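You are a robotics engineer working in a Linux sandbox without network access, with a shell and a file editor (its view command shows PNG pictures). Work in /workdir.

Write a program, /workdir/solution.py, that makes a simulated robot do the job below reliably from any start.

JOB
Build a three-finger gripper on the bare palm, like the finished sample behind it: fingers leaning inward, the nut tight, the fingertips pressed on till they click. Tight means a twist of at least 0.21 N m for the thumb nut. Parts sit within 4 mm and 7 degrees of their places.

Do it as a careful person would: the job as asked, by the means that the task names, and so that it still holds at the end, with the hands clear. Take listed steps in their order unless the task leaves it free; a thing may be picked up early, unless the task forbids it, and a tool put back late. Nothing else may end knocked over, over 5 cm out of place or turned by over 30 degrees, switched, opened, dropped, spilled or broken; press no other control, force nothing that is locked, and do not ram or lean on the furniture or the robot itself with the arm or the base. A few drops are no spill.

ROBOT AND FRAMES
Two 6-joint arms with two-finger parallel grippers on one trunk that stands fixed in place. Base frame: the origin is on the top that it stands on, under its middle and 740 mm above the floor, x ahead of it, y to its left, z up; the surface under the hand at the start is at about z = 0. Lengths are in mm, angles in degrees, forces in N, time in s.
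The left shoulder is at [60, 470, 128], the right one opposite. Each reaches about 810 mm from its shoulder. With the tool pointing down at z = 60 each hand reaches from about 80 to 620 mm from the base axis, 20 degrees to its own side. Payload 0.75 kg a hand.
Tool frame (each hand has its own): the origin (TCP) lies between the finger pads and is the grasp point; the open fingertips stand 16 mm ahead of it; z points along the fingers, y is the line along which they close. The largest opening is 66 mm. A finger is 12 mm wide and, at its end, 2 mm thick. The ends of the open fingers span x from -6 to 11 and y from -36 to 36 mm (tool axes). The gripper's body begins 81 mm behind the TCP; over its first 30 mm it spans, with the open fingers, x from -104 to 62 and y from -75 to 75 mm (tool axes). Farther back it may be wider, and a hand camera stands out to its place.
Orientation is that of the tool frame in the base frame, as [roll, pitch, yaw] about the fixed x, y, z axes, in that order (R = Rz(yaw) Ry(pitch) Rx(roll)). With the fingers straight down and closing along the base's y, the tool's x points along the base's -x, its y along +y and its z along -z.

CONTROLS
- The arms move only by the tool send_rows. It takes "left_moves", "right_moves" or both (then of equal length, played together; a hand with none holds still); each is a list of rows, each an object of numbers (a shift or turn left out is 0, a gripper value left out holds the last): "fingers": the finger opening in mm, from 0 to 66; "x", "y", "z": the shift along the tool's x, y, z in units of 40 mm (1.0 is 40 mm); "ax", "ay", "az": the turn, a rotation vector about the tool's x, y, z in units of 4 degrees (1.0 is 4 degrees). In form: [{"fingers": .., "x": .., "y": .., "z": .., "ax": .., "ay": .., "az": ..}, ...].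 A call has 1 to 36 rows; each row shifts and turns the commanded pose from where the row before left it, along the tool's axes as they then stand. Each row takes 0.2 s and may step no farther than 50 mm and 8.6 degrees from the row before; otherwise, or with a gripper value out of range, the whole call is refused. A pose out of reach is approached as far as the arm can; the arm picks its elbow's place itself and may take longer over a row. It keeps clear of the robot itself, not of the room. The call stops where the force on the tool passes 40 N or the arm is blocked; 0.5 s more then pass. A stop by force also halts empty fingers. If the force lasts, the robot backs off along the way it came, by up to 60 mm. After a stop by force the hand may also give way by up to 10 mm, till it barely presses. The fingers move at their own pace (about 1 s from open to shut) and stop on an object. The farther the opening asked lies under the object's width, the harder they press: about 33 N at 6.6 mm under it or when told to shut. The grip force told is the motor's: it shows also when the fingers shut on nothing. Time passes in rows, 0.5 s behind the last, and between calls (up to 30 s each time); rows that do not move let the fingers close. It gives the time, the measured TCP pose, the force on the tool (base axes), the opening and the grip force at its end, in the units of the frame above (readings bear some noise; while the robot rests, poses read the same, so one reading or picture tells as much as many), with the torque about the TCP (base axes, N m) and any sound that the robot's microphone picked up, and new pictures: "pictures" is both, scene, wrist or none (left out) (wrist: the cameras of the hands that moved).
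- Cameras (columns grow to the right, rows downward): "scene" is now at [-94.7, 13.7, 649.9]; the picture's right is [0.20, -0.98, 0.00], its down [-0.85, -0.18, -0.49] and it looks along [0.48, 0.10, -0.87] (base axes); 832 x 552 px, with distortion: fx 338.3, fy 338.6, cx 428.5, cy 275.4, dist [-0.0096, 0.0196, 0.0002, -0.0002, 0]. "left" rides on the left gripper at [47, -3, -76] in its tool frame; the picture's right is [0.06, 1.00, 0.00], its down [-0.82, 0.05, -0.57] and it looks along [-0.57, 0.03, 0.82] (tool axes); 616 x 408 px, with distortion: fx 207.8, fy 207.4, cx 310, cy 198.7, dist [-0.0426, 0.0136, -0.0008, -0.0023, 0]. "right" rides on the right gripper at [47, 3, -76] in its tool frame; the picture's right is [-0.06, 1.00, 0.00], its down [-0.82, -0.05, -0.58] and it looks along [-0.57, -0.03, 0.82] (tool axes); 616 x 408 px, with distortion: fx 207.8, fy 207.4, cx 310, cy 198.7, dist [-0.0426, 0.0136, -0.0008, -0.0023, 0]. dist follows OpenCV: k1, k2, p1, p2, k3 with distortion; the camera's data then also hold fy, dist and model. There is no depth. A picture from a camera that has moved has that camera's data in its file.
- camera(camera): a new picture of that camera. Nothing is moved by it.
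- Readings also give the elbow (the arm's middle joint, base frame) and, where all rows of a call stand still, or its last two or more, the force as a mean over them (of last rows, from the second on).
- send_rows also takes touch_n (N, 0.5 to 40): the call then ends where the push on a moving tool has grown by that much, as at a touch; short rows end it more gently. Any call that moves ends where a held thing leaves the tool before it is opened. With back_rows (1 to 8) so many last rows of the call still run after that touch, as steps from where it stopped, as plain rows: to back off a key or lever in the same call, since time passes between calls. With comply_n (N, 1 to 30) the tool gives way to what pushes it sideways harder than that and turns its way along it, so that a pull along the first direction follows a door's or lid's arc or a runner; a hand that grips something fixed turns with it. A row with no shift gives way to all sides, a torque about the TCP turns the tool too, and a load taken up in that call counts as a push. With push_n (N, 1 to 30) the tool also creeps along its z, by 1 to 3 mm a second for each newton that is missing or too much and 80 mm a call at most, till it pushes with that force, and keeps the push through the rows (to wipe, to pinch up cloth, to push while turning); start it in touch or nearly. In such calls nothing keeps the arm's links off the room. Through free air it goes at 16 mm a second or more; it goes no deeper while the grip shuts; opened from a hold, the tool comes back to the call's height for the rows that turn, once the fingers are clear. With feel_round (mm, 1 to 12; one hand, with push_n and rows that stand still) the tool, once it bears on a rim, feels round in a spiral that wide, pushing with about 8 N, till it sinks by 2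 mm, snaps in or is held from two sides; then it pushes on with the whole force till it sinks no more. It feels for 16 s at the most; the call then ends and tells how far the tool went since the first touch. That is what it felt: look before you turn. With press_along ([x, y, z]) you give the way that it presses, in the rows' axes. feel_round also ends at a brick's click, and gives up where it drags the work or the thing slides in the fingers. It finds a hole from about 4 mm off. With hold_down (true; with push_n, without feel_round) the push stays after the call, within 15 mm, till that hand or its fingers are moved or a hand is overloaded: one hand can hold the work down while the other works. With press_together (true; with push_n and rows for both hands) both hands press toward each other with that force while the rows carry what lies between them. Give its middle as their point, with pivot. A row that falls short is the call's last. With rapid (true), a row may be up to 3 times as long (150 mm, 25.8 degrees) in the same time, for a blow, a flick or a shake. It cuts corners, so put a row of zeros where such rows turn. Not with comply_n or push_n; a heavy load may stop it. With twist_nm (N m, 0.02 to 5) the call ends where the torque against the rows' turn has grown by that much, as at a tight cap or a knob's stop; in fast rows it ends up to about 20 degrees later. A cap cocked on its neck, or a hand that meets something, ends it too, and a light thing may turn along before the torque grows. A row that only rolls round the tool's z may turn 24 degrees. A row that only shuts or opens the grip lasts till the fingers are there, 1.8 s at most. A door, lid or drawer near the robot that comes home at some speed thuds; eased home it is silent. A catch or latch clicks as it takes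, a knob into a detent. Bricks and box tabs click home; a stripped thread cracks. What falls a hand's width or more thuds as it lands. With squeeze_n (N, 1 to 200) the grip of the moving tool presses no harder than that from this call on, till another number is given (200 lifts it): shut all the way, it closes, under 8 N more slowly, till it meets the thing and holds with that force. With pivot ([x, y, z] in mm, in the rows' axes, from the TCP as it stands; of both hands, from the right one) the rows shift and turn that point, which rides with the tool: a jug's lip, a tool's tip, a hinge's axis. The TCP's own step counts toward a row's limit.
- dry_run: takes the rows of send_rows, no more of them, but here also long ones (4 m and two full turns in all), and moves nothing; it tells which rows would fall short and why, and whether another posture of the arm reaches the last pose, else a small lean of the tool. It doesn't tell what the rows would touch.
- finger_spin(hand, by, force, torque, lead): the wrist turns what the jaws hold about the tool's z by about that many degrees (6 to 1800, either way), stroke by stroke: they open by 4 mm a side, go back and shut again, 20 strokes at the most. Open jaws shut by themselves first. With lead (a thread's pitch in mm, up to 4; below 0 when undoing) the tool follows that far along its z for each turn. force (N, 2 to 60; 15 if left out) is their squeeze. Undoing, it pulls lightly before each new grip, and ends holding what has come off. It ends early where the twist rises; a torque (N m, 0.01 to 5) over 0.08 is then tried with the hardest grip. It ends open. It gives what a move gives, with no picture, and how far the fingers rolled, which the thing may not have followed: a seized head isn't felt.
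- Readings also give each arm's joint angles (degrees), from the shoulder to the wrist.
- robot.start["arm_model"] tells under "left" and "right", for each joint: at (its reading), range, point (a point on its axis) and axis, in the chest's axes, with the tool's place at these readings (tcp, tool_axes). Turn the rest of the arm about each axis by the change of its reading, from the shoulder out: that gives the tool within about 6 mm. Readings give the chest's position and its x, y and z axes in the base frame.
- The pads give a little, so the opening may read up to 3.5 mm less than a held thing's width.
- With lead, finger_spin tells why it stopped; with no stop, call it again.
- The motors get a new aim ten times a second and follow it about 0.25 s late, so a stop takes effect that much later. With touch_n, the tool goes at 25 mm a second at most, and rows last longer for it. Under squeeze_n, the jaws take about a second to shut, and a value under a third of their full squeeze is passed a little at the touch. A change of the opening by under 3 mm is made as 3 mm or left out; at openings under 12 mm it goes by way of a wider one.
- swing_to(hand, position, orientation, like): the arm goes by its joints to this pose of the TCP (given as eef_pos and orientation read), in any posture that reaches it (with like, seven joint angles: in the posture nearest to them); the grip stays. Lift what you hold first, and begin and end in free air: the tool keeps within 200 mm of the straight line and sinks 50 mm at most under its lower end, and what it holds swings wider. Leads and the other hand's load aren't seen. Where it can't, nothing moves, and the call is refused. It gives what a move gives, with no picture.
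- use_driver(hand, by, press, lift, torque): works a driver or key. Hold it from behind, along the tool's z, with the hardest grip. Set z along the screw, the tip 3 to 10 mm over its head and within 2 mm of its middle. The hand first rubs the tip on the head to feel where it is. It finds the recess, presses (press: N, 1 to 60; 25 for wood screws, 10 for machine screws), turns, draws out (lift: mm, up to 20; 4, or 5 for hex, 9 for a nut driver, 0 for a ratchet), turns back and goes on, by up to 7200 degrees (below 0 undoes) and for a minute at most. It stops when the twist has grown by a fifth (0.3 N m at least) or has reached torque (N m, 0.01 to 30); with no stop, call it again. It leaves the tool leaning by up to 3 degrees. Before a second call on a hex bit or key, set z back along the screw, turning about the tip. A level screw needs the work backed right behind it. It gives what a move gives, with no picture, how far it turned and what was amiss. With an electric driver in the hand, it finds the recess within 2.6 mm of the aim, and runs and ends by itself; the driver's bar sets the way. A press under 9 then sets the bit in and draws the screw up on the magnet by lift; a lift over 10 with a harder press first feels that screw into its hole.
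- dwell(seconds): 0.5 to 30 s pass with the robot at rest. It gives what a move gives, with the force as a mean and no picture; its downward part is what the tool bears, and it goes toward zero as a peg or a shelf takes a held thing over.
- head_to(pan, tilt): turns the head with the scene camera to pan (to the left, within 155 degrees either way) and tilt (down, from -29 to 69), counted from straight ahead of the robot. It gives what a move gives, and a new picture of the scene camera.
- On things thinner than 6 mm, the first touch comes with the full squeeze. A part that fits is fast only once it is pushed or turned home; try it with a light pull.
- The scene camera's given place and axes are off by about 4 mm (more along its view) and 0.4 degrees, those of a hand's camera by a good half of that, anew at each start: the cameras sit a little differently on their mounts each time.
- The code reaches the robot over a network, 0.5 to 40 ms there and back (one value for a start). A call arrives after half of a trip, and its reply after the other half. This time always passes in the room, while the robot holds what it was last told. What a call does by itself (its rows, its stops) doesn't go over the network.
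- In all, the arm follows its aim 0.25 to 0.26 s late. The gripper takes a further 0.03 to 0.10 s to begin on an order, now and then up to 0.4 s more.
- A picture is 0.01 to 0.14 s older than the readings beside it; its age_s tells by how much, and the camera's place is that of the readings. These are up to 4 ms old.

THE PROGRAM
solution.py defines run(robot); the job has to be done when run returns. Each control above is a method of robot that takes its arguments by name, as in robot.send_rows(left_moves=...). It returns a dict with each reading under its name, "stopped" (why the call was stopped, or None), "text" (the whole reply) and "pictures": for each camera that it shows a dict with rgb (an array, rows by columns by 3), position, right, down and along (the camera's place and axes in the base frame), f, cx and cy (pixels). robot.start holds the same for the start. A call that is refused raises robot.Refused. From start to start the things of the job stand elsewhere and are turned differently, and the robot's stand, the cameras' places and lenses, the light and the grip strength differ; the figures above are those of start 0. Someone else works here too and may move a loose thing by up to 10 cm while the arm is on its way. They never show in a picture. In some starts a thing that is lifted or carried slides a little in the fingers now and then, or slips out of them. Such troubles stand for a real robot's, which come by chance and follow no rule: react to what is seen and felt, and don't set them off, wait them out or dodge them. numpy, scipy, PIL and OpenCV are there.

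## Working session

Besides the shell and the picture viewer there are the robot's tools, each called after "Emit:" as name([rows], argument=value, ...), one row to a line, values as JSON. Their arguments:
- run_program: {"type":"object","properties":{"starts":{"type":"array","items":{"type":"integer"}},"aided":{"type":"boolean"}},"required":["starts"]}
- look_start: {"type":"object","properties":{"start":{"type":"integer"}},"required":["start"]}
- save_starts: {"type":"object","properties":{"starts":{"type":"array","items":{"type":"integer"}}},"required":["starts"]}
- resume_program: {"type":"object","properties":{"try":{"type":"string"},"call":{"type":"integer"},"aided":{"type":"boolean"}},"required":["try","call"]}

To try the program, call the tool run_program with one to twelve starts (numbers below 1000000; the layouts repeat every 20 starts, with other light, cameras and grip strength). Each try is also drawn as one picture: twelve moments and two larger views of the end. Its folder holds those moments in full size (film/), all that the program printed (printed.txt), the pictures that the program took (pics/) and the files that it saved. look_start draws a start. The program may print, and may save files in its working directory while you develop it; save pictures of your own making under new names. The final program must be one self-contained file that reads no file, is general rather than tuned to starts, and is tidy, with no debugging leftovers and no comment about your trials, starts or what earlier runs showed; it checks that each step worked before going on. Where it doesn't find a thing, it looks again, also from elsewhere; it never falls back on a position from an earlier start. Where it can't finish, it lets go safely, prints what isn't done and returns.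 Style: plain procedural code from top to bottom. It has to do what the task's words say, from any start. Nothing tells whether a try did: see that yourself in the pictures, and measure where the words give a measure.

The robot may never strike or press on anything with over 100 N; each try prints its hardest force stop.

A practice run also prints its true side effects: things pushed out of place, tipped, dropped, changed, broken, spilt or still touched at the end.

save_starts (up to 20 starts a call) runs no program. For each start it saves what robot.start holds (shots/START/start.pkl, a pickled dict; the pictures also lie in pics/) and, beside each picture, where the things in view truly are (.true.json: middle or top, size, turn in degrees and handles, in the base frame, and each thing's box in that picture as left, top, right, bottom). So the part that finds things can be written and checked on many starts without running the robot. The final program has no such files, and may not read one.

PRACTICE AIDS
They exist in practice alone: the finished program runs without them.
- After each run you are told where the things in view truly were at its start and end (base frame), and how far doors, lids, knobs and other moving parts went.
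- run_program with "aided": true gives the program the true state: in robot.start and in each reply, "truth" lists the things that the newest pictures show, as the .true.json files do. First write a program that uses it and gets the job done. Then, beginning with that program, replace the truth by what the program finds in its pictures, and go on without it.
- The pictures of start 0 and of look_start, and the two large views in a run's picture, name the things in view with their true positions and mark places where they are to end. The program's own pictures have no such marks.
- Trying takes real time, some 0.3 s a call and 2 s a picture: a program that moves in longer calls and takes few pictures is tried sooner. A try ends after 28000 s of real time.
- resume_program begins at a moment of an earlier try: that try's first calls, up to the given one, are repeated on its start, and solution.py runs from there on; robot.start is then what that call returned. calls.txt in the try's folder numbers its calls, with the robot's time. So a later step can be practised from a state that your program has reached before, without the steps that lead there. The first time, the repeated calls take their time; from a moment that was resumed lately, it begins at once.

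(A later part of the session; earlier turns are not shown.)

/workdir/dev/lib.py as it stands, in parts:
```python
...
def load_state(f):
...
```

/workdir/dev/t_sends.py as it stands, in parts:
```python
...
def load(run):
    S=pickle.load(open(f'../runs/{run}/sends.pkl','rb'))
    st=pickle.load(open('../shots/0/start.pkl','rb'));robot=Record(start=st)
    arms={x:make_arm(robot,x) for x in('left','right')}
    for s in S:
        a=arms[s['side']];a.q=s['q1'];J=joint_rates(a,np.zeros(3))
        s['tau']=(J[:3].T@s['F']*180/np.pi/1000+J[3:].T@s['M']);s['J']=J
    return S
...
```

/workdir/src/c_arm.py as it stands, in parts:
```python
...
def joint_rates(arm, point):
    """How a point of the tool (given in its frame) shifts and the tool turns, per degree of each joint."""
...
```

```bash
cd /workdir && python3 dev/sum.py runs/019_* | cut -c1-420; sed -n '/tighten/,/plan finger/p' runs/019_start116/out.txt | grep -v nudge | sed -E 's/ +/ /g' | cut -c1-130
```

```text
== runs/019_start107
; 27 knuckle l p0  | OK; 54 knuckle l p0  | OK; 81 knuckle l p-30  | | 1(14N) OK; 124 plate l p15  !!127 pick : the plate lies otherwise than it seemed from afar
; 132 plate l p15  | 1(14N) OK; 162 nut l p0  | OK h7.3 s s s h5.29 s s s h3.11 s ~0.21 ~0.29 ~0.33 ~0.29 T h1.48; 271 finger r p0  | OK; 299 finger r p-15  | OK
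; 328 finger l p0  | -1(17N) OK; 357 finger r p0  | OK; 388 tip r p15  | snap -0/1.4(14N) <right hand out of reach, approached as far as the arm can: row 1 (row > !!420 let_go : the right arm stopped short: out of reach
; 426 tip r p15  | !!428 see_grip : the tip does not show in the hand; 433 tip r p15  | !!435 see_grip : the tip does not show in the hand; 440 tip r p15  | !!442 see_grip : the tip does not show in the hand
; 447 tip r p15  | !!449 see_grip : the tip does not show in the hand; 454 tip r p15  | !!456 see_grip : the tip does not show in the hand !!461 see_grip : the tip does not show in the hand !!466 see_grip : the tip does not show in the hand !!471 see_grip : the tip does not show in the hand
471 END real 627s clock 752.7
== runs/019_start116
; 29 knuckle l p0  | OK; 56 knuckle l p-15  | OK; 82 knuckle l p-15  | OK; 110 plate l p15  | 1(14N) OK; 137 nut l p15  | OK h7.63 s h7.37 s s s h3.99 s s s h2.63 s ~0.24 ~0.30 ~0.35 ~0.31 T h0.88
; 254 finger r p0  | OK; 280 finger r p-15  | OK; 308 finger r p15  | OK; 337 tip r p15  | snap OK; 364 tip r p15  | snap OK; 395 tip r p30  | snap OK [429 inspect]
440 END real 579s clock 655.9
== runs/019_start118
; 29 knuckle l p0  | 11/1.6(14N) 11/1.6(12N) -1/0.9(18N) OK; 61 knuckle l p0  | 0(16N) OK; 88 knuckle l p0  | OK; 115 plate l p0  | 0(13N) OK; 144 nut l p0  | OK h8.07 s s s h5.36 s s s h2.44 s ~0.14 ~0.15 ~0.22 ~0.25 ~0.33 ~0.27 ~0.34 T h1.0
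; 263 finger r p15  | 15/2.8(13N) 15/2.5(14N) | OK; 306 finger l p0  | OK; 333 finger r p15  | OK; 361 finger l p0  | OK; 388 finger r p15  | OK; 414 tip r p15  | 4/1.5(14N) snap -1/0.9(18N) OK
; 447 tip l p15  | snap -0/1.7(14N) OK; 476 tip r p30  | 8/0.9(13N) 8(16N) 8/1.2(16N) 8/1.1(16N) 8/1.4(14N) 8/1.3(17N) 8/1.7(18N) | snap -1(13N) OK [527 inspect]
540 END real 707s clock 782.2
== runs/019_start119
 !!12 calibrate : the palm is not where it was seen; 41 knuckle l p0  | 9(17N) | 10/1.5(21N) | 10/1.8(12N) | OK; 101 knuckle l p0  | -0(18N) OK; 128 knuckle l p0  | 1(18N) OK
; 155 plate l p0  | 1(22N) OK; 186 nut l p0  | OK h7.35 s s s h4.2 s s s h1.48 s ~0.27 ~0.32 ~0.21 s ~0.30 ~0.23 ~0.29 ~0.30 ~0.28 T h0.57; 324 finger l p-15  | -1(13N) OK
; 351 finger l p0  | !!378 check_seated : the finger does not sit in its seat [386 inspect] !!391 inspect : the palm is not where it was seen [398 inspect] [407 look_around]
; 407 finger l p0  | OK; 434 finger l p0  | -1(20N) OK; 460 finger l p-30  | | OK; 501 finger r p-60 RELAY ; 525 finger l p-45  | 4(14N) OK; 557 tip l p0  | snap OK
; 584 tip l p15  !!587 pick : the tip lies otherwise than it seemed from afar; 593 tip l p15  | snap -1(14N) OK; 621 tip r p0 RELAY ; 641 tip l p0  | snap -4(18N) OK [670 inspect]
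682 END real 887s clock 1032.4
161 tighten
165 track palm share 0.72 amt 266 cover 0.70 [-0.31 -0.8 0.04 -0.22 0.39 0.1 ]
165 nut height 7.63 palm [331.4 -5.26] 106.11 None
171 roll -138 twist -0.019 q6 -139.47 open 42.0 F [ 0. 1.1 -0.2] off [ 0.41 0.2 33.32]
173 roll 140 twist 0.051 q6 -0.42 open 29.4 F [-3.1 -3.2 1.6] off [-1.22 -1.29 33.25]
174 roll 140 twist 0.025 q6 139.74 open 29.4 F [3.7 7.7 2.5] off [ 0.75 1.76 32.95]
175 STROKE 7.63 
176 roll -140 twist -0.014 q6 0.32 open 42.4 F [1.2 2.6 2.1] off [ 0.84 1.67 36.95]
178 track palm share 0.65 amt 253 cover 0.68 [ 2.44 0.91 -0. 0.47 -0.43 -0.32]
178 track palm share 0.81 amt 336 cover 0.68 [ 2.26 0.89 0.2 0.42 -0.06 -7.66]
178 nut height 7.37 palm [333.58 -4.52] 98.33 None
184 roll -138 twist 0.021 q6 -139.53 open 42.4 F [-0.3 -1.9 -0.6] off [ 0.73 -0.88 27.85]
186 roll 140 twist 0.048 q6 -0.48 open 28.8 F [-0.3 2. 8.9] off [-0.68 -1.17 28.06]
187 roll 140 twist 0.068 q6 139.59 open 28.6 F [-1.9 -0.1 -0.5] off [-0.85 -0.07 27.68]
188 STROKE 7.37 
189 roll -280 twist -0.042 q6 -139.71 open 41.6 F [-0.9 -3.1 -0.4] off [ 0.34 -0.48 27.55]
191 roll 140 twist 0.028 q6 -0.14 open 28.6 F [0.8 4. 7.9] off [-1.07 -0.97 26.97]
192 roll 140 twist 0.033 q6 139.58 open 28.6 F [-1. -2.6 -0.4] off [-0.65 -0.17 26.78]
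193 STROKE 6.4 
194 roll -280 twist -0.024 q6 -139.54 open 42.5 F [-2.8 -4.6 -1.9] off [-0.08 -1.37 27.09]
196 roll 140 twist 0.034 q6 0.05 open 29.2 F [1.5 1.8 2.6] off [-0.86 -0.87 26.49]
197 roll 140 twist 0.036 q6 139.91 open 29.2 F [1.3 3.2 6.2] off [-0.46 -0.47 26.08]
198 STROKE 5.43 
199 roll -140 twist -0.004 q6 0.76 open 42.1 F [-0.2 -1.7 0.7] off [ 0.82 -1.69 25.14]
201 track palm share 0.74 amt 302 cover 0.68 [ 0.63 -0.76 0.2 0.17 0.03 -0.99]
201 nut height 3.99 palm [334.16 -5.44] 97.24 None
207 roll -138 twist -0.010 q6 -139.59 open 42.1 F [2.4 1.8 0.2] off [-0.62 -0.68 21.56]
209 roll 140 twist 0.052 q6 -0.3 open 29.2 F [-1.8 -0.2 0.2] off [-0.82 -0.87 21.58]
210 roll 140 twist 0.041 q6 139.5 open 29.3 F [-0.9 -1.8 -1. ] off [-0.72 -0.77 21.58]
211 STROKE 3.99 
212 roll -280 twist -0.021 q6 -139.63 open 42.2 F [-0.9 -1.9 -1.5] off [ 0.2 0.32 23.35]
214 roll 140 twist 0.014 q6 -0.22 open 28.6 F [ 1.6 2.5 -0.1] off [-2.21 -0.06 22.9 ]
215 roll 140 twist 0.041 q6 139.74 open 28.6 F [-2.3 -2. -0.7] off [-0.02 -0.77 23.36]
216 STROKE 3.01 
217 roll -280 twist 0.011 q6 -139.4 open 41.6 F [-1.3 -0.9 -0.7] off [-0.12 -0.47 23.17]
219 roll 20 twist 0.063 q6 -120.26 open 28.1 F [-2.5 -6.5 -4.2] off [ 2.24 -2.47 23.26]
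220 STROKE 2.04 
221 roll 120 twist -0.006 q6 0.27 open 42.1 F [2.9 5.3 1. ] off [ 1.07 -1.08 23.84]
223 track palm share 0.51 amt 222 cover 0.66 [ 1.01 -1.62 -0.07 0.26 -0.49 -1.82]
223 track palm share 0.78 amt 371 cover 0.66 [ 0.55 -1.67 0.09 0.21 0.27 -10.26]
223 nut height 2.63 palm [334.66 -7.22] 87.02 None
229 roll -138 twist -0.015 q6 -140.01 open 42.1 F [-1.5 -2.6 -1.1] off [ 1.82 -0.14 25.1 ]
231 roll 140 twist 0.078 q6 -0.68 open 28.8 F [-5.6 -6. 0.3] off [-1.96 0.6 25.08]
232 roll 140 twist 0.043 q6 139.43 open 28.8 F [1.8 5.5 0.2] off [-1.17 4.57 24.72]
233 STROKE 2.63 
234 roll -280 twist -0.007 q6 -139.31 open 41.8 F [2.2 4. 0.8] off [ 1.45 1.07 24.42]
236 roll 20 twist 0.034 q6 -120.25 open 28.1 F [3.5 8.1 1.2] off [ 0.48 2.46 23.29]
237 roll 20 twist 0.042 q6 -100.01 open 28.1 F [-1.5 -0.6 0.3] off [-0.34 1.56 23.21]
238 roll 20 twist 0.000 q6 -80.04 open 28.1 F [ 0.1 2.6 -0.9] off [-0.44 1.27 23.22]
239 roll 20 twist 0.005 q6 -59.91 open 28.1 F [-2.7 -1.6 0.3] off [-0.75 1.07 23.13]
240 roll 20 twist 0.032 q6 -40.29 open 28.1 F [-4.6 -5.1 -3.1] off [-0.85 1.09 23.46]
241 roll 20 twist 0.087 q6 -19.96 open 28.1 F [-0.9 0.6 -0.2] off [-1.15 1.09 23.37]
242 roll 20 twist 0.026 q6 -0.24 open 28.1 F [-1.2 1.8 -0.4] off [-1.55 0.89 23.17]
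243 roll 20 twist 0.055 q6 19.92 open 28.1 F [-0.7 -0.8 -1.2] off [-1.85 1.09 23.16]
244 roll 20 twist 0.010 q6 39.91 open 28.1 F [0.2 4.9 4.8] off [-2.04 1.29 23.06]
245 roll 20 twist 0.059 q6 59.9 open 28.1 F [ 0.3 5.6 -0.9] off [-1.83 1.68 22.76]
246 roll 20 twist 0.060 q6 79.89 open 28.1 F [0.3 4.8 0. ] off [-1.53 1.88 22.75]
247 roll 20 twist 0.237 q6 98.94 open 28.1 F [-2.3 -1. 1. ] off [-0.74 1.19 22.76]
248 roll 4 twist 0.296 q6 102.95 open 28.1 F [-0.9 0.1 0.2] off [-0.64 1.19 22.76]
249 roll 4 twist 0.350 q6 106.55 open 28.2 F [-0.6 1.2 -0.2] off [-0.54 1.18 22.76]
250 roll 4 twist 0.309 q6 110.68 open 28.2 F [-0.9 0.3 0.4] off [-0.44 1.18 22.84]
251 STROKE 1.66 TIGHT
252 roll -112 twist -0.004 q6 0.0 open 42.2 F [-2.1 -2.9 -1.2] off [ 0.33 0.18 24.04]
254 track palm share 0.51 amt 228 cover 0.66 [ 1.74 1.1 -0.11 0.42 -0.66 0.07]
254 track palm share 0.75 amt 364 cover 0.66 [ 1.23 1.26 0.05 0.66 0.27 -12.28]
254 nut height 0.88 palm [335.94 -6.16] 74.28 None
254 plan finger right pitch 0 w 18.0 cost 1.16 from [ 389.62 -148.74 5.4 ] to [289.12 -18.54 66.33] seat 1.5s real 353s
```

```bash
cd /workdir && for s in 119 118 107; do echo == $s; sed -n '/tighten/,/plan finger/p' runs/019_start$s/out.txt | grep -E "nut height|roll 4 |STROKE|twist 0.[1-9]" | sed -E 's/ +/ /g' | cut -c1-130 | grep -v "STROKE [3-9]"; done; grep -n "side effects" -r runs/018_start116/*.txt | head -3
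```

```text
== 119
214 nut height 7.35 palm [319.18 190.45] 0.38 None
237 nut height 4.2 palm [318. 189.99] -3.79 None
269 STROKE 2.25 
272 nut height 1.48 palm [316.52 188.95] -5.15 None
294 STROKE 1.48 
309 roll 20 twist 0.267 q6 118.63 open 28.9 F [ 0.1 -0.1 0.6] off [ 0.63 0.61 22.17]
310 roll 4 twist 0.320 q6 122.39 open 29.1 F [ 0.3 -1.1 -0.3] off [ 0.63 0.61 22.17]
311 roll 4 twist 0.209 q6 126.79 open 28.9 F [ 1.4 -1.5 0.4] off [ 0.53 0.51 22.17]
312 roll 4 twist 0.079 q6 131.11 open 28.4 F [ 1.2 -2.3 1. ] off [ 0.63 0.41 22.17]
313 STROKE 0.5 
316 roll 20 twist 0.301 q6 -121.31 open 28.2 F [ 0.4 -0.4 0.2] off [ 0.13 -0.08 22.57]
317 roll 4 twist 0.235 q6 -117.28 open 28.2 F [-1.2 0.8 0. ] off [ 0.43 0.62 22.27]
318 roll 4 twist 0.287 q6 -113.34 open 28.2 F [ 1.2 -0.4 -0.5] off [ 0.53 0.71 22.27]
319 roll 4 twist 0.297 q6 -109.09 open 28.2 F [0.6 0.5 0.1] off [ 0.53 0.71 22.27]
320 roll 4 twist 0.281 q6 -105.07 open 28.2 F [-0.4 -0.2 -0.6] off [ 0.63 0.7 22.27]
321 STROKE 0 TIGHT
324 nut height 0.57 palm [318.14 190.56] -30.96 None
== 118
171 nut height 8.07 palm [296.84 61.73] 10.76 None
194 nut height 5.36 palm [295.8 62.56] 3.96 None
217 nut height 2.44 palm [295.09 62.46] 3.03 None
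239 STROKE 2.44 
253 roll 20 twist 0.140 q6 99.15 open 28.1 F [ 0.7 -0.7 0.3] off [ 1.08 1.48 23. ]
254 roll 4 twist 0.152 q6 103.23 open 28.1 F [ 0.2 0.9 -0.4] off [ 0.79 1.37 23.01]
255 roll 4 twist 0.222 q6 106.95 open 28.1 F [0.1 1. 0.3] off [ 0.59 1.17 22.92]
256 roll 4 twist 0.249 q6 110.91 open 28.1 F [-0.3 -0.5 1.2] off [ 0.59 1.17 22.92]
257 roll 4 twist 0.329 q6 114.51 open 28.1 F [ 0.7 -0.1 0.8] off [ 0.59 1.17 22.92]
258 roll 4 twist 0.273 q6 118.66 open 28.1 F [-0.4 2.2 -0.9] off [ 0.89 1.27 22.91]
259 roll 4 twist 0.340 q6 122.45 open 28.1 F [-0.7 -0.4 0.3] off [ 0.79 1.16 22.92]
260 STROKE 1.47 TIGHT
263 nut height 1.0 palm [294.76 62.94] -1.32 None
== 107
192 nut height 7.3 palm [155.33 68.12] 118.04 None
215 nut height 5.29 palm [154.5 68.81] 116.53 None
239 nut height 3.11 palm [153.24 68.56] 115.07 None
264 roll 20 twist 0.210 q6 118.46 open 28.1 F [-0.1 0.7 1.2] off [ 0.9 -0. 23.21]
265 roll 4 twist 0.290 q6 122.61 open 28.1 F [ 0.8 -0.9 -0.2] off [ 0.9 -0. 23.22]
266 roll 4 twist 0.331 q6 126.36 open 28.4 F [ 0.6 -0.8 -0.4] off [ 1.1 -0.1 23.32]
267 roll 4 twist 0.292 q6 130.47 open 28.4 F [ 1.4 -0.4 -0.1] off [ 1.39 -0.31 23.32]
268 STROKE 2.13 TIGHT
271 nut height 1.48 palm [152.66 68.73] 113.39 None
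```

```bash
cd /workdir && sed -n '/^388 plan/,/^440 plan/p' runs/019_start107/out.txt | grep -v "nudge" | sed -E 's/ +/ /g' | cut -c1-330 | tail -32; sed -n '/^351 plan/,/^407 plan/p' runs/019_start119/out.txt | grep -v "nudge" | sed -E 's/ +/ /g' | cut -c1-400
```

```text
409 grip share 0.67 amt 31 change [ 0.11 -0.17 -0.02] vs plan [-1.08 -0.12 -1.89 -0.3 -0.53 0.08] open 20.5
409 track palm share 0.76 amt 426 cover 0.53 [-0.5 -0.24 0.3 -0.11 0.04 0.04]
410 lower 12 at [-0.56 -0.04 13.46] rot [-0.7 -0.27 -0.11] F [2.2 4.3 1.4]
411 lower 9.5 at [ 0.27 -0.08 9.6 ] rot [-0.57 0.11 0.38] F [1.9 6.7 2.2]
412 lower 5.6 at [0.1 0.45 8. ] rot [-0.66 0.21 0.1 ] F [1.9 5.9 5.3]
413 lower 4.0 at [-0.01 0.56 6.27] rot [-1.06 0.26 0.08] F [2.5 5.4 5.7]
414 lower 2.3 at [-0.08 0.32 5.77] rot [-0.94 0.34 -0.3 ] F [-0.3 0. 5.1]
415 lower 1.8 at [-0.47 0.22 5.48] rot [-0.95 0.34 0.1 ] F [ 0.1 -0.2 6.5]
416 lower 1.5 at [-0.63 -1.02 4.89] rot [-0.54 0.4 0.13] F [-1.5 -5.5 5.7]
417 lower 0.9 at [-0.05 0.35 4.01] rot [-0.37 0.09 0.07] F [-2. -4.5 9. ]
418 lower 0.0 at [-0.12 0.24 3.53] rot [ 0.01 -0.15 -0.07] F [-1.7 -0.4 10.4]
419 keys [('heard', 'snap')]
419 >> send_rows {} heard: snap
419 lower -0.5 at [ 0.16 1.35 -0.06] rot [ 0.01 -0.15 -0.08] F [ 0. 3.8 14.1]
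419 let_go
420 >> send_rows {'squeeze_n': 200} right hand out of reach, approached as far as the arm can: row 1 (row 1: the arm can't take that pose from this posture; short by 0.0 mm and 3.0 degrees)
420 TROUBLE in let_go : the right arm stopped short: out of reach
420 back_off
426 survey stand 465 172 -0/0; sample* 465 172 -0/0; palm 152 69 113/0; plate* 151 69 113/0; knuckle* 122 31 -127/0; knuckle* 200 64 -7/0; knuckle* 133 113 113/0; nut* 151 69 113/0; holder 292 -235 107/1; finger* 122 31 -127/0; finger* 132 113 114/0; finger* 200 63 -7/0; tip 188 66 -97/0; tip 172 -285 -0/0; tip 93 -173 0/0
426 plan tip right pitch 15 w 22.0 cost 0.68 from [188.39 65.79 154.86] to [188.23 64.44 154.91] seat 1.4s real 561s
426 mount
427 line_up
428 TROUBLE in see_grip : the tip does not show in the hand
428 back_off
433 survey stand 465 172 -0/0; sample* 465 172 -0/0; palm 152 69 113/0; plate* 151 69 113/0; knuckle* 122 31 -127/0; knuckle* 200 64 -7/0; knuckle* 133 113 113/0; nut* 151 69 113/0; holder 292 -235 107/1; finger* 122 31 -127/0; finger* 132 113 114/0; finger* 200 63 -7/0; tip 188 66 -97/0; tip 172 -285 -0/0; tip 93 -173 0/0
433 plan tip right pitch 15 w 22.0 cost 0.68 from [188.39 65.79 154.86] to [188.23 64.44 154.91] seat 1.4s real 573s
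433 mount
434 line_up
435 TROUBLE in see_grip : the tip does not show in the hand
435 back_off
440 survey stand 465 172 -0/0; sample* 465 172 -0/0; palm 152 69 113/0; plate* 151 69 113/0; knuckle* 122 31 -127/0; knuckle* 200 64 -7/0; knuckle* 133 113 113/0; nut* 151 69 113/0; holder 292 -235 107/1; finger* 122 31 -127/0; finger* 132 113 114/0; finger* 200 63 -7/0; tip 188 66 -97/0; tip 172 -285 -0/0; tip 93 -173 0/0
440 plan tip right pitch 15 w 22.0 cost 0.68 from [188.39 65.79 154.86] to [188.23 64.44 154.91] seat 1.4s real 586s
351 plan finger left pitch 0 w 18.0 cost 9.27 from [359.05 165.81 66.72] to [275.78 167.16 66.13] seat 4.7s real 446s
351 pick
354 track finger share 0.77 amt 37 cover 0.84 [ 0.95 -0.14 -0.91 -0.29 -0.8 0.3 ]
356 track finger share 0.76 amt 45 cover 0.87 [ 0.1 0.09 -0.05 0.13 0.04 -0.35]
362 grip share 0.77 amt 57 change [ 0.46 -1.02 0.34] vs plan [-0.3 0.14 -2.37 0.18 0.37 0.21] open 16.8
362 mount
363 line_up
364 grip share 0.62 amt 47 change [-0.17 -0.01 0.28] vs plan [-0.48 0.15 -2.38 0.56 0.65 0.13] open 16.8
364 track palm share 0.72 amt 222 cover 0.67 [ 0.28 -0.3 -0.62 -0.26 0.03 0.15]
367 lower 29.2 at [-0.38 0.89 29.34] rot [-0.06 -0.18 -0.12] F [1. 0.1 1.8]
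368 lower 25 at [ 0.08 0.69 25.55] rot [ 0.02 -0.13 -0.12] F [ 0.2 -0.8 2. ]
369 grip share 0.63 amt 47 change [-0.11 -0.05 -0.36] vs plan [-0.57 0.18 -2.43 0.48 0.29 0.07] open 16.8
369 track palm share 0.76 amt 212 cover 0.68 [-0.35 -0.15 0.33 -0.25 0.01 -0.29]
370 lower 21 at [ 0.79 -0.49 21.17] rot [ 0.22 -0.2 -0.26] F [1.1 0. 0.8]
371 lower 20 at [ 0.47 -0.69 19.25] rot [0.07 0.06 0.14] F [ 2.1 -1. 1.7]
372 lower 14.8 at [ 0.24 -0.19 14.95] rot [0.15 0.12 0.13] F [ 0.7 -0.6 1.6]
373 lower 10.5 at [ 0.35 -0.79 10.97] rot [0.15 0.12 0.13] F [1.2 0.3 2. ]
374 lower 5.0 at [-0.02 -0.12 4.3 ] rot [-0.03 0.02 -0.28] F [ 1.2 -0.3 1.5]
375 lower -1.7 at [ 0.73 -0.24 -0.91] rot [-0.09 0.33 -0.09] F [ 0.2 -0.2 6.2]
375 let_go
378 track palm share 0.74 amt 208 cover 0.69 [ 0.27 0.19 -0.19 0.08 -0.04 0.13]
378 seatfit finger share 0.56 cover 0.41 [-1.47 0.05 6.78 -0.26 0.55 -2.75] False
378 TROUBLE in check_seated : the finger does not sit in its seat
378 back_off
386 survey stand 617 272 -0/0; sample* 617 272 -0/0; palm 318 190 -31/1; plate* 318 191 -31/1; knuckle* 359 166 -31/1; knuckle* 276 167 -151/1; knuckle* 319 239 89/1; nut* 318 191 -31/1; holder 368 -132 117/1; tip 204 -35 0/0; tip 271 -214 -0/0; tip 187 -119 0/0; finger* 391 -181 -63/1; finger* 365 -132 -63/1
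386 inspect
389 track palm share 0.71 amt 343 cover 0.64 [-0.21 0.2 -0.28 0.48 0.09 0.04]
391 track palm share 0.19 amt 86 cover 0.67 [-6.48 -2.41 2.41 -0.19 1.34 -0.13]
391 track palm share 0.21 amt 92 cover 0.68 [-7.42 -5.78 0.85 -0.59 1.91 -9.39]
391 track palm share 0.37 amt 160 cover 0.70 [-15.14 -10.46 -0. -3.94 3.59 -26.39]
391 TROUBLE in inspect : the palm is not where it was seen
391 back_off
398 survey stand 617 272 -0/0; sample* 617 272 -0/0; palm 306 181 -50/0; plate* 306 181 -50/0; knuckle* 337 144 -50/0; knuckle* 258 173 -170/0; knuckle* 322 227 70/0; nut* 306 181 -50/0; holder 368 -132 117/1; tip 204 -35 0/0; tip 271 -214 -0/0; tip 187 -119 0/0; finger* 391 -181 -62/1; finger* 366 -132 -62/1
398 inspect
401 track palm share 0.68 amt 331 cover 0.58 [-0.15 0.72 -0.12 0.16 -0.13 -0.28]
403 track palm share 0.51 amt 220 cover 0.71 [-6.36 4.42 0.41 -0.15 0.58 0.87]
403 track palm share 0.70 amt 303 cover 0.71 [-5.74 4.54 0.46 -0.02 -0.37 -8.61]
406 track palm share 0.73 amt 336 cover 0.65 [-0.34 -0.32 -0.55 -0.14 0.02 0.03]
406 seatfit finger share 0.13 cover 0.00 [-1.01 0.22 1.24 0.3 0.78 0.62] False
406 seatfit finger share 0.23 cover 0.00 [ 0.98 -0.96 1.78 -0.32 -1.05 -1.28] False
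406 seatfit finger share 0.51 cover 0.00 [ 0.73 4.07 0.17 3.06 -1.17 -0.6 ] False
406 seatfit finger share 0.60 cover 0.88 [-0.15 0.58 1.01 0.99 0.08 -0.51] True
406 seatfit finger share 0.53 cover 0.58 [-1.55 -1.83 -2.32 -2.17 1.19 -3.24] True
406 seatfit finger share 0.52 cover 0.58 [-0.45 -0.09 -1.94 -0.03 -0.37 0.42] True
406 seatfit finger share 0.22 cover 0.00 [ 0.3 0.99 -3.19 0.37 -0.9 1.55] False
406 seatfit finger share 0.18 cover 0.00 [ 0.93 -0.01 12.82 -0.05 -0.71 0.57] False
406 seatfit finger share 0.26 cover 0.00 [-2.04 -1.54 3.75 -1.16 1.58 0.81] False
407 look_around
407 plan finger left pitch 0 w 18.0 cost 10.27 from [250.51 185.09 65.98] to [323.88 145.02 66.61] seat 6.4s real 535s
```

```bash
cd /workdir && grep -h seatfit runs/019_*/out.txt | grep -v "^406" | awk '{print $3, $5, $7, $0}' | sed -E 's/ +[0-9]+ +seatfit.*cover [0-9.]+//' | sort | awk '{printf "%s\n",$0}' | grep -v "^knuckle\|^plate" | cut -c1-80; python3 dev/mont.py runs/019_start119/f351_*seat.jpg runs/019_start119/f378_*seat.jpg runs/019_start119/f434_*seat.jpg runs/019_start116/f280_*seat.jpg runs/019_start116/f364_*seat.jpg runs/019_start116/f161_*seat.jpg -o /tmp/m.png -c 3 -s 0.9; python3 - <<'E'
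import pickle,numpy as np
np.set_printoptions(suppress=True,precision=2,linewidth=200)
S=pickle.load(open('/workdir/runs/019_start107/sends.pkl','rb'))
for s in S:
    if 416<=s['n']<=422: print(s['n'],s['q1'],s['aims'][-1])
st=pickle.load(open('/workdir/runs/019_start107/state388.pkl','rb'))
print(st['arms']['right']['low'],st['arms']['right']['high'])
E
grep "^420" runs/019_start107/out.txt | cut -c1-400
```

```text
finger 0.56 0.41 [-1.47  0.05  6.78 -0.26  0.55 -2.75] False
finger 0.70 0.86 [-0.28 -0.23 -0.52 -0.38 -0.33 -0.07] True
finger 0.71 0.73 [-0.11  0.52 -1.3  -0.62 -0.23 -0.21] True
finger 0.73 0.81 [ 0.6  -0.14  0.36 -0.55 -0.69 -0.21] True
finger 0.79 0.90 [ 0.94  0.13  0.3  -0.12 -0.93  0.08] True
finger 0.79 0.93 [ 0.07  0.29  0.84 -0.31  0.25  0.14] True
finger 0.80 0.91 [-0.4  -0.37 -1.29  0.09  0.68 -0.43] True
finger 0.80 0.92 [ 0.15  0.03  0.7  -0.62 -0.61 -0.45] True
finger 0.81 0.69 [ 0.02 -0.06 -1.72 -0.27  0.38 -0.67] True
finger 0.81 0.85 [-0.1  -0.44 -0.68 -0.91 -0.19  2.21] True
finger 0.81 0.90 [ 0.45 -0.16 -0.8  -0.27 -0.14  0.24] True
finger 0.82 0.86 [ 0.26 -1.52  3.14 -2.01 -1.81 -0.96] True
finger 0.82 0.89 [ 0.59 -0.1  -1.21  0.08 -0.78 -0.17] True
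finger 0.83 0.86 [ 0.23 -0.36  0.1  -0.76 -0.41  2.33] True
finger 0.83 0.91 [-0.88 -0.27 -0.39  0.25  1.16 -0.5 ] True
finger 0.84 0.80 [-0.36 -0.63  0.92 -0.57 -0.02  2.03] True
finger 0.86 0.76 [ 0.72  0.39 -1.27  0.32 -0.6  -0.3 ] True
finger 0.86 0.89 [-0.12  0.73 -0.66 -0.06 -0.39  1.52] True
nut 0.80 0.87 [ 0.53  0.01  8.24  0.16 -0.68  0.01] True
nut 0.82 0.86 [ 0.2   0.52  8.31 -0.51  0.01 -0.01] True
nut 0.85 0.85 [ 0.06  0.16  6.86 -0.43 -0.47 -0.  ] True
nut 0.87 0.85 [ 0.03 -0.76  8.84  0.5   0.31 -0.03] True
tip 0.72 0.87 [-0.38  0.15 -0.85  0.67  0.02 -0.01] True
tip 0.73 0.86 [-0.26  0.46 -1.56  0.82  0.03 -0.02] True
tip 0.73 0.89 [ 0.15 -0.    0.58 -1.21  0.44 -0.01] True
tip 0.75 0.79 [ 0.17  0.19 -0.6   0.02  0.26  0.  ] True
tip 0.76 0.85 [-0.12 -0.39  0.04 -0.54  0.43  0.01] True
tip 0.77 0.73 [ 0.22  0.16 -0.08 -0.07 -0.19 -0.  ] True
tip 0.77 0.81 [ 0.7  -0.58  0.24 -0.32  0.4  -0.  ] True
tip 0.77 0.90 [ 0.96 -0.3   2.19  0.03  0.55  0.  ] True
tip 0.78 0.81 [ 0.81  0.55 -0.23  0.61 -0.03  0.  ] True
tip 0.78 0.90 [ 0.21 -0.26 -0.76 -0.14  0.    0.  ] True
tip 0.79 0.76 [-0.47 -0.18  0.28 -0.69  0.65 -0.02] True
tip 0.80 0.87 [ 0.5   0.57  1.12 -0.03  0.13 -0.  ] True
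tip 0.82 0.84 [ 0.04 -1.45  3.06 -0.62 -0.82  0.  ] True
tip 0.83 0.72 [ 0.44 -0.15 -0.69 -0.35  0.19 -0.01] True
tip 0.83 0.80 [-0.28 -0.6   1.33 -0.35  0.04  0.01] True
tip 0.84 0.71 [-0.04  0.34  0.6   0.09 -0.32  0.  ] True
tip 0.88 0.83 [ 0.14 -0.1   0.82 -0.02 -0.11  0.  ] True
tip 0.92 0.75 [-0.54  0.01  1.98 -0.15 -0.01 -0.01] True
416 [75.66 40.87 47.13  2.15 76.75 -7.77] [75.4  42.18 47.12  2.78 77.12 -8.36]
417 [75.51 41.47 46.27  2.47 77.25 -7.97] [75.1  43.02 46.39  3.17 77.64 -8.66]
418 [75.44 41.84 45.67  2.65 77.91 -8.16] [75.08 43.42 46.39  3.19 77.78 -8.75]
419 [75.44 42.1  45.92  2.66 77.4  -8.19] [75.08 43.42 47.13  3.14 77.13 -8.64]
[-175.    -92.77   12.   -175.     12.   -175.  ] [175.    81.23 166.79 175.   125.95 175.  ]
420      >> send_rows {'squeeze_n': 200} right hand out of reach, approached as far as the arm can: row 1 (row 1: the arm can't take that pose from this posture; short by 0.0 mm and 3.0 degrees)
420   TROUBLE in let_go : the right arm stopped short: out of reach
420 back_off
```

View /tmp/m.png

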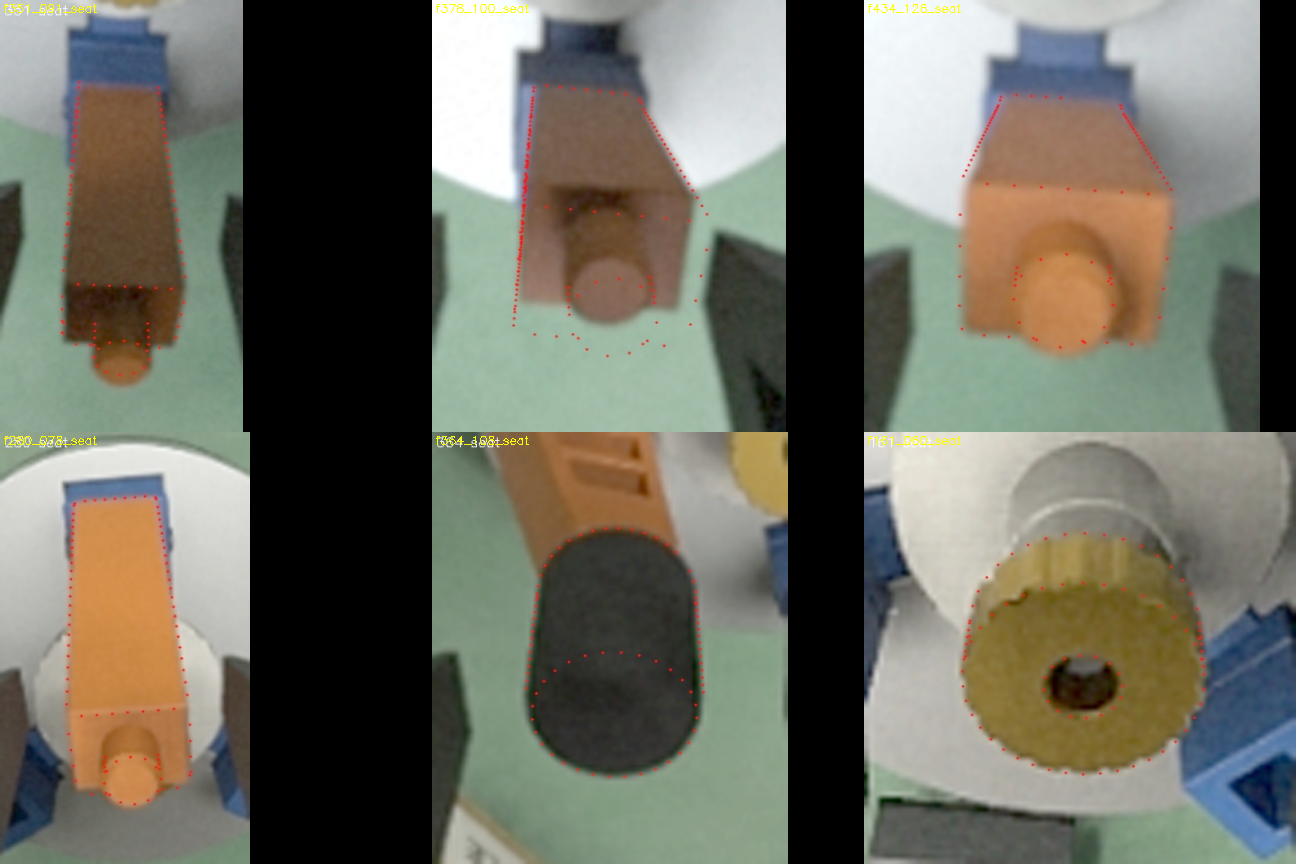

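```bash
cd /workdir/dev && export OMP_NUM_THREADS=1 OPENBLAS_NUM_THREADS=1 && cat > t_k.py <<'E'
from lib import *
S=pickle.load(open('/workdir/runs/019_start107/sends.pkl','rb'))
for s in S:
    if 419<=s['n']<=434 and s['side']=='right': print(s['n'],s['q1'],s['aims'][-1]-s['q1'])
for d in sorted(glob.glob('../runs/019_*')):
    S=pickle.load(open(d+'/sends.pkl','rb')); cell=load_state(sorted(glob.glob(d+'/state*.pkl'))[0])
    for side,arm in cell.arms.items():
        X=[];Y=[]
        for s in S:
            if s['side']!=side: continue
            arm.q=s['q1']; R=joint_rates(arm,np.zeros(3))[:3]*180/np.pi/1000
            Y.append(R.T@s['F']); X.append(s['aims'][-1]-s['q1'])
        X=np.array(X);Y=np.array(Y)
        print(d[-3:],side,[tuple(np.round(np.r_[np.polyfit(X[:,j],Y[:,j],1),np.corrcoef(X[:,j],Y[:,j])[0,1]],2).tolist()) for j in (0,1,2,4)])
E
python3 t_k.py
```

```text
419 [75.44 42.1  45.92  2.66 77.4  -8.19] [-0.36  1.31  1.22  0.48 -0.27 -0.46]
424 [75.14 41.98 43.53  2.84 80.25 -8.68] [ 0.32  2.59 -9.12 -0.33  6.88  0.97]
425 [ -3.06  -8.59  87.01   2.46 101.4   -2.68] [ 2.51 -0.27 -5.84 -1.59  5.41  2.51]
427 [77.46 41.42 40.41  0.97 83.89 -6.24] [ 0.54  2.91 -8.58 -0.11  5.92  0.46]
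431 [77.58 42.14 31.    0.95 92.28 -6.27] [  0.42   5.88 -14.35  -0.08   9.03   0.45]
432 [ -2.38  -5.28  81.86   2.66 103.75  -2.55] [ 2.22 -0.29 -5.91 -1.55  5.21  2.26]
434 [77.08 41.48 39.98  1.09 84.07 -6.62] [ 0.63  2.83 -8.21 -0.18  5.54  0.58]
107 left [(-0.23, 0.02, -0.19), (-0.8, -0.39, -0.55), (-1.6, -0.42, -0.64), (0.22, 0.0, 0.14)]
107 right [(-0.02, -0.02, -0.04), (0.04, -0.43, 0.06), (-0.21, -0.93, -0.56), (0.19, -0.52, 0.54)]
116 left [(-0.2, -0.01, -0.15), (-0.39, -0.49, -0.33), (-1.63, -0.19, -0.67), (0.26, -0.07, 0.12)]
116 right [(-0.57, -0.03, -0.29), (-0.45, -0.78, -0.32), (-1.52, -0.41, -0.58), (0.59, -0.24, 0.3)]
118 left [(-0.29, -0.04, -0.19), (-0.56, -0.56, -0.4), (-1.86, 0.5, -0.65), (0.25, 0.09, 0.14)]
118 right [(-0.46, 0.08, -0.32), (-1.28, -1.9, -0.57), (-2.87, 0.05, -0.8), (0.48, -0.5, 0.22)]
119 left [(-1.31, -0.12, -0.68), (-0.86, -0.47, -0.49), (-1.58, -0.22, -0.61), (-0.08, 0.03, -0.05)]
119 right [(0.05, -0.04, 0.08), (-0.33, -0.29, -0.24), (-0.92, -0.08, -0.48), (-0.13, -0.15, -0.09)]
```

```bash
cd /workdir && python3 - <<'E'
import glob,re,numpy as np
for d in sorted(glob.glob('runs/01[4-9]_*')):
    try: L=open(d+'/out.txt').read().split('\n')
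    except: continue
    kind='';n=0;ev=[]
    for l in L:
        w=l.split()
        if len(w)>2 and w[1]=='plan': kind=w[2]; first=True
        if len(w)>2 and w[1]=='grip' and 'change' in l:
            c=[float(x) for x in re.findall(r'-?\d+\.?\d*',l.split('change')[1])]; n+=1
            if max(abs(c[0]),abs(c[1]))>(4 if first else 2.0) or abs(c[2])>(6 if first else 3): ev.append((w[0],kind,'first' if first else '',c[:3],w[3]))
            first=False
        if 'left the tool' in l and '>>' in l: ev.append((w[0],kind,'LEFT'))
    if ev: print(d,n,ev[:5])
E
```

```text
runs/016_start0 51 [('42', 'knuckle', '', [0.3, 3.53, 0.41], '0.94'), ('218', 'knuckle', 'first', [-2.72, 4.28, 16.84], '1.00'), ('399', 'finger', 'first', [-1.96, -4.51, 2.46], '0.61'), ('401', 'finger', '', [2.49, 2.08, -3.21], '0.62')]
runs/016_start14 33 [('163', 'nut', '', [0.28, 0.83, -4.0], '0.69')]
runs/016_start17 18 [('164', 'plate', '', [3.53, -2.64, -6.5], '0.55')]
runs/016_start2 33 [('272', 'finger', '', [0.23, 4.43, -1.5], '0.71'), ('360', 'tip', '', [-1.37, 2.02, 3.15], '0.62')]
runs/017_start107 12 [('96', 'knuckle', '', [-0.15, 2.21, 0.2], '0.73')]
runs/017_start111 14 [('122', 'knuckle', '', [0.77, 2.69, -2.52], '0.89')]
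runs/017_start113 12 [('127', 'plate', '', [-0.48, -0.42, 3.18], '0.72')]
runs/018_start116 15 [('272', 'nut', 'LEFT'), ('327', 'nut', 'LEFT'), ('347', 'nut', 'LEFT'), ('368', 'nut', 'LEFT'), ('388', 'nut', 'LEFT')]
runs/018_start119 15 [('303', 'nut', 'LEFT'), ('321', 'nut', 'LEFT'), ('339', 'nut', 'LEFT'), ('357', 'nut', 'LEFT'), ('377', 'nut', 'LEFT')]
runs/019_start107 32 [('111', 'knuckle', '', [1.4, 1.25, -3.58], '0.82')]
runs/019_start118 43 [('157', 'nut', '', [-0.8, 0.13, 5.25], '0.76')]
```

```bash
cd /workdir && sed -n '/^ 41 plan/,/^101 plan/p' runs/019_start119/out.txt | grep -v "nudge" | sed -E 's/ +/ /g' | cut -c1-140 | sed -n '6,62p'; grep misfit runs/019_*/out.txt | awk '{a[$1]=$0} END{for(k in a)print a[k]}' | cut -c1-150
```

```text
 54 grip share 0.83 amt 60 change [-0.17 -0.42 -0.11] vs plan [-0.3 -0. 0.66 0.02 0.31 -0.1 ] open 23.1
 54 mount
 55 line_up
 56 grip share 0.90 amt 72 change [ 0.07 -0.04 0.06] vs plan [-0.23 0.12 0.62 0.22 0.37 -0.31] open 23.1
 56 track palm share 0.83 amt 88 cover 0.77 [ 0.58 1.32 1.15 0.83 -0.31 0.64]
 59 lower 25.1 at [ 0.9 0.41 25.78] rot [-0.26 -0.05 -0.03] F [ 1.4 -1.3 1.5]
 60 lower 19.8 at [ 0.9 0.17 18.03] rot [-0.35 -0.09 0.06] F [ 1.3 -0.4 1.6]
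 61 grip share 0.93 amt 75 change [0. 0. 0.17] vs plan [-0.23 0.15 0.62 0.24 0.54 -0.39] open 23.1
 61 track palm share 0.88 amt 104 cover 0.75 [ 0.08 -0.36 0.25 -0.08 0.03 0.62]
 62 lower 15 at [-0.03 -0.07 15.23] rot [-0.17 -0.25 0.35] F [ 0.8 -0.4 1.6]
 63 lower 10.7 at [-0.72 -0.12 9.95] rot [-0.12 -0.34 -0.55] F [0.6 0. 5.5]
 64 lower 8.2 at [-0.46 -0.25 9.4 ] rot [ 0.11 0.05 -0.36] F [-0.6 2.1 16.7]
 64 line_up
 66 grip share 0.94 amt 76 change [-0.13 0.04 0.2 ] vs plan [-0.35 0.14 0.67 0.22 0.74 -0.4 ] open 23.1
 66 track palm share 0.88 amt 95 cover 0.76 [ 0.09 0.23 -0.15 0.04 -0.19 0.03]
 69 lower 25.1 at [ 1.32 -0.57 24.2 ] rot [-0.11 0.05 0.03] F [-0.2 0.2 1.5]
 70 lower 19 at [ 1.55 -1.05 18.35] rot [-0.14 -0.09 0.02] F [ 0.6 -0.9 2.1]
 71 grip share 0.89 amt 71 change [-0. -0.02 0.13] vs plan [-0.36 0.13 0.64 0.19 0.87 -0.45] open 23.1
 71 track palm share 0.86 amt 101 cover 0.76 [-0.45 -0.21 -0.09 0.04 0.27 -0.82]
 72 lower 15 at [ 0.33 -0.2 14.39] rot [-0.41 -0.3 0.14] F [-0.7 -0.6 1.2]
 73 lower 9.9 at [-0.05 -1.1 9.96] rot [ 0.07 -0.13 0.03] F [ 0.5 -0.8 4.2]
 74 lower 7.6 at [ 0.42 -1.46 9.52] rot [ 0.46 -0. -0.17] F [-1.9 1.5 20.9]
 74 line_up
 76 grip share 0.91 amt 74 change [ 0. 0.07 -0. ] vs plan [-0.35 0.19 0.72 0.3 0.87 -0.42] open 23.1
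 76 track palm share 0.87 amt 96 cover 0.76 [ 0.17 0.39 0.16 -0.02 0.01 0.42]
 79 lower 23.8 at [ 1.33 -0.48 24.41] rot [0.1 0.37 0.07] F [ 0.7 -0.6 2.2]
 80 lower 19 at [ 0.06 -0.65 18.41] rot [-0.12 -0.23 0.07] F [-0.8 -0.8 1.5]
 81 grip share 0.89 amt 72 change [ 0.07 -0.19 0.02] vs plan [-0.29 0.16 0.53 0.27 0.89 -0.33] open 23.1
 81 track palm share 0.89 amt 103 cover 0.75 [-0.2 -0.33 0.12 -0.02 -0.06 0.48]
 82 lower 15 at [ 0.6 -1.27 14.53] rot [ 0.19 -0.27 -0.01] F [ 0.4 -0.7 2.2]
 83 lower 10.0 at [ 0.71 -1.67 9.76] rot [ 0.19 -0.27 -0.02] F [-0.6 1. 9.3]
 84 lower 10.2 at [ 0.65 -1.63 9.65] rot [ 0.14 -0.18 -0.42] F [ 1.5 -0.5 12.5]
 85 lower 10.7 at [ 0.66 -1.53 9.65] rot [ 0.14 -0.18 -0.22] F [ 1.5 -1.7 10.3]
 86 lower 10.7 at [-0.22 -0.35 9.79] rot [-0.15 -0.48 -0.11] F [ 1.2 -1.9 7.3]
 86 line_up
 88 grip share 0.89 amt 72 change [-0.01 0.07 -0.05] vs plan [-0.3 0.17 0.6 0.28 0.83 -0.36] open 23.1
 88 track palm share 0.84 amt 90 cover 0.76 [ 0.3 0.18 -0.14 0.12 -0.19 -0.08]
 91 lower 24.9 at [ 1.2 -0.92 24.05] rot [ 0.07 0.18 -0.23] F [0.9 0.1 1.9]
 92 lower 19 at [ 1.39 -0.19 17.52] rot [-0.53 0.39 0.16] F [ 0.4 -0.4 1. ]
 93 grip share 0.94 amt 76 change [-0.01 0.01 -0.01] vs plan [-0.31 0.18 0.62 0.36 0.83 -0.36] open 23.1
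 93 track palm share 0.85 amt 101 cover 0.75 [-0.2 -0.11 0.32 0.02 0.13 -0.11]
 94 lower 15 at [ 0.58 -1.66 14.27] rot [-0.01 0.16 0.11] F [ 0.3 -1.4 1.5]
 95 lower 13.3 at [ 2.15 -0.01 12.76] rot [0.16 0.27 0.11] F [-0.5 -1.9 1.9]
 96 lower 8.3 at [ 1.25 -0.19 7.9 ] rot [ 0.53 -0.32 -0.29] F [-0.7 -0.2 4.6]
 97 lower 5.3 at [ 1.68 -0.17 4.02] rot [ 0.23 -0.03 0.1 ] F [-0.3 -2.6 2.3]
 98 lower -2.0 at [ 1.63 -0.18 -2.45] rot [0.12 0.14 0.19] F [-1.2 1.3 10.5]
 98 let_go
101 track palm share 0.80 amt 132 cover 0.83 [-0.12 -0.12 -0.34 -0.17 0.19 -0.52]
101 seatfit knuckle share 0.86 cover 0.90 [-0.1 -0.13 -1.14 0.84 0.03 0.06] True
101 SEATED knuckle None
101 plan knuckle left pitch 0 w 24.2 cost 0.8 from [115.45 260.03 -0.22] to [296.15 147.91 46.68] seat 1.0s real 134s
runs/019_start119/out.txt: 40  misfit 2.56 [-0.41 -0.79  0.7  -0.44  0.37  0.49  1.01 -1.25  1.5  -2.41  0.72  0.54]
runs/019_start118/out.txt: 28  misfit 1.97 [ 0.6  -0.82  0.84 -0.72  0.08 -1.62 -0.81 -1.12  0.81  3.45 -0.94  0.62]
runs/019_start116/out.txt: 28  misfit 2.27 [-2.24  0.32 -0.31  5.09 -0.69 -4.5  -1.1  -0.54  0.52  2.24  1.31  1.76]
runs/019_start107/out.txt: 26  misfit 1.37 [-0.66 -0.95  0.53 -0.2  -0.76 -0.88  0.57 -1.02  1.09 -1.2  -0.16  1.13]
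```

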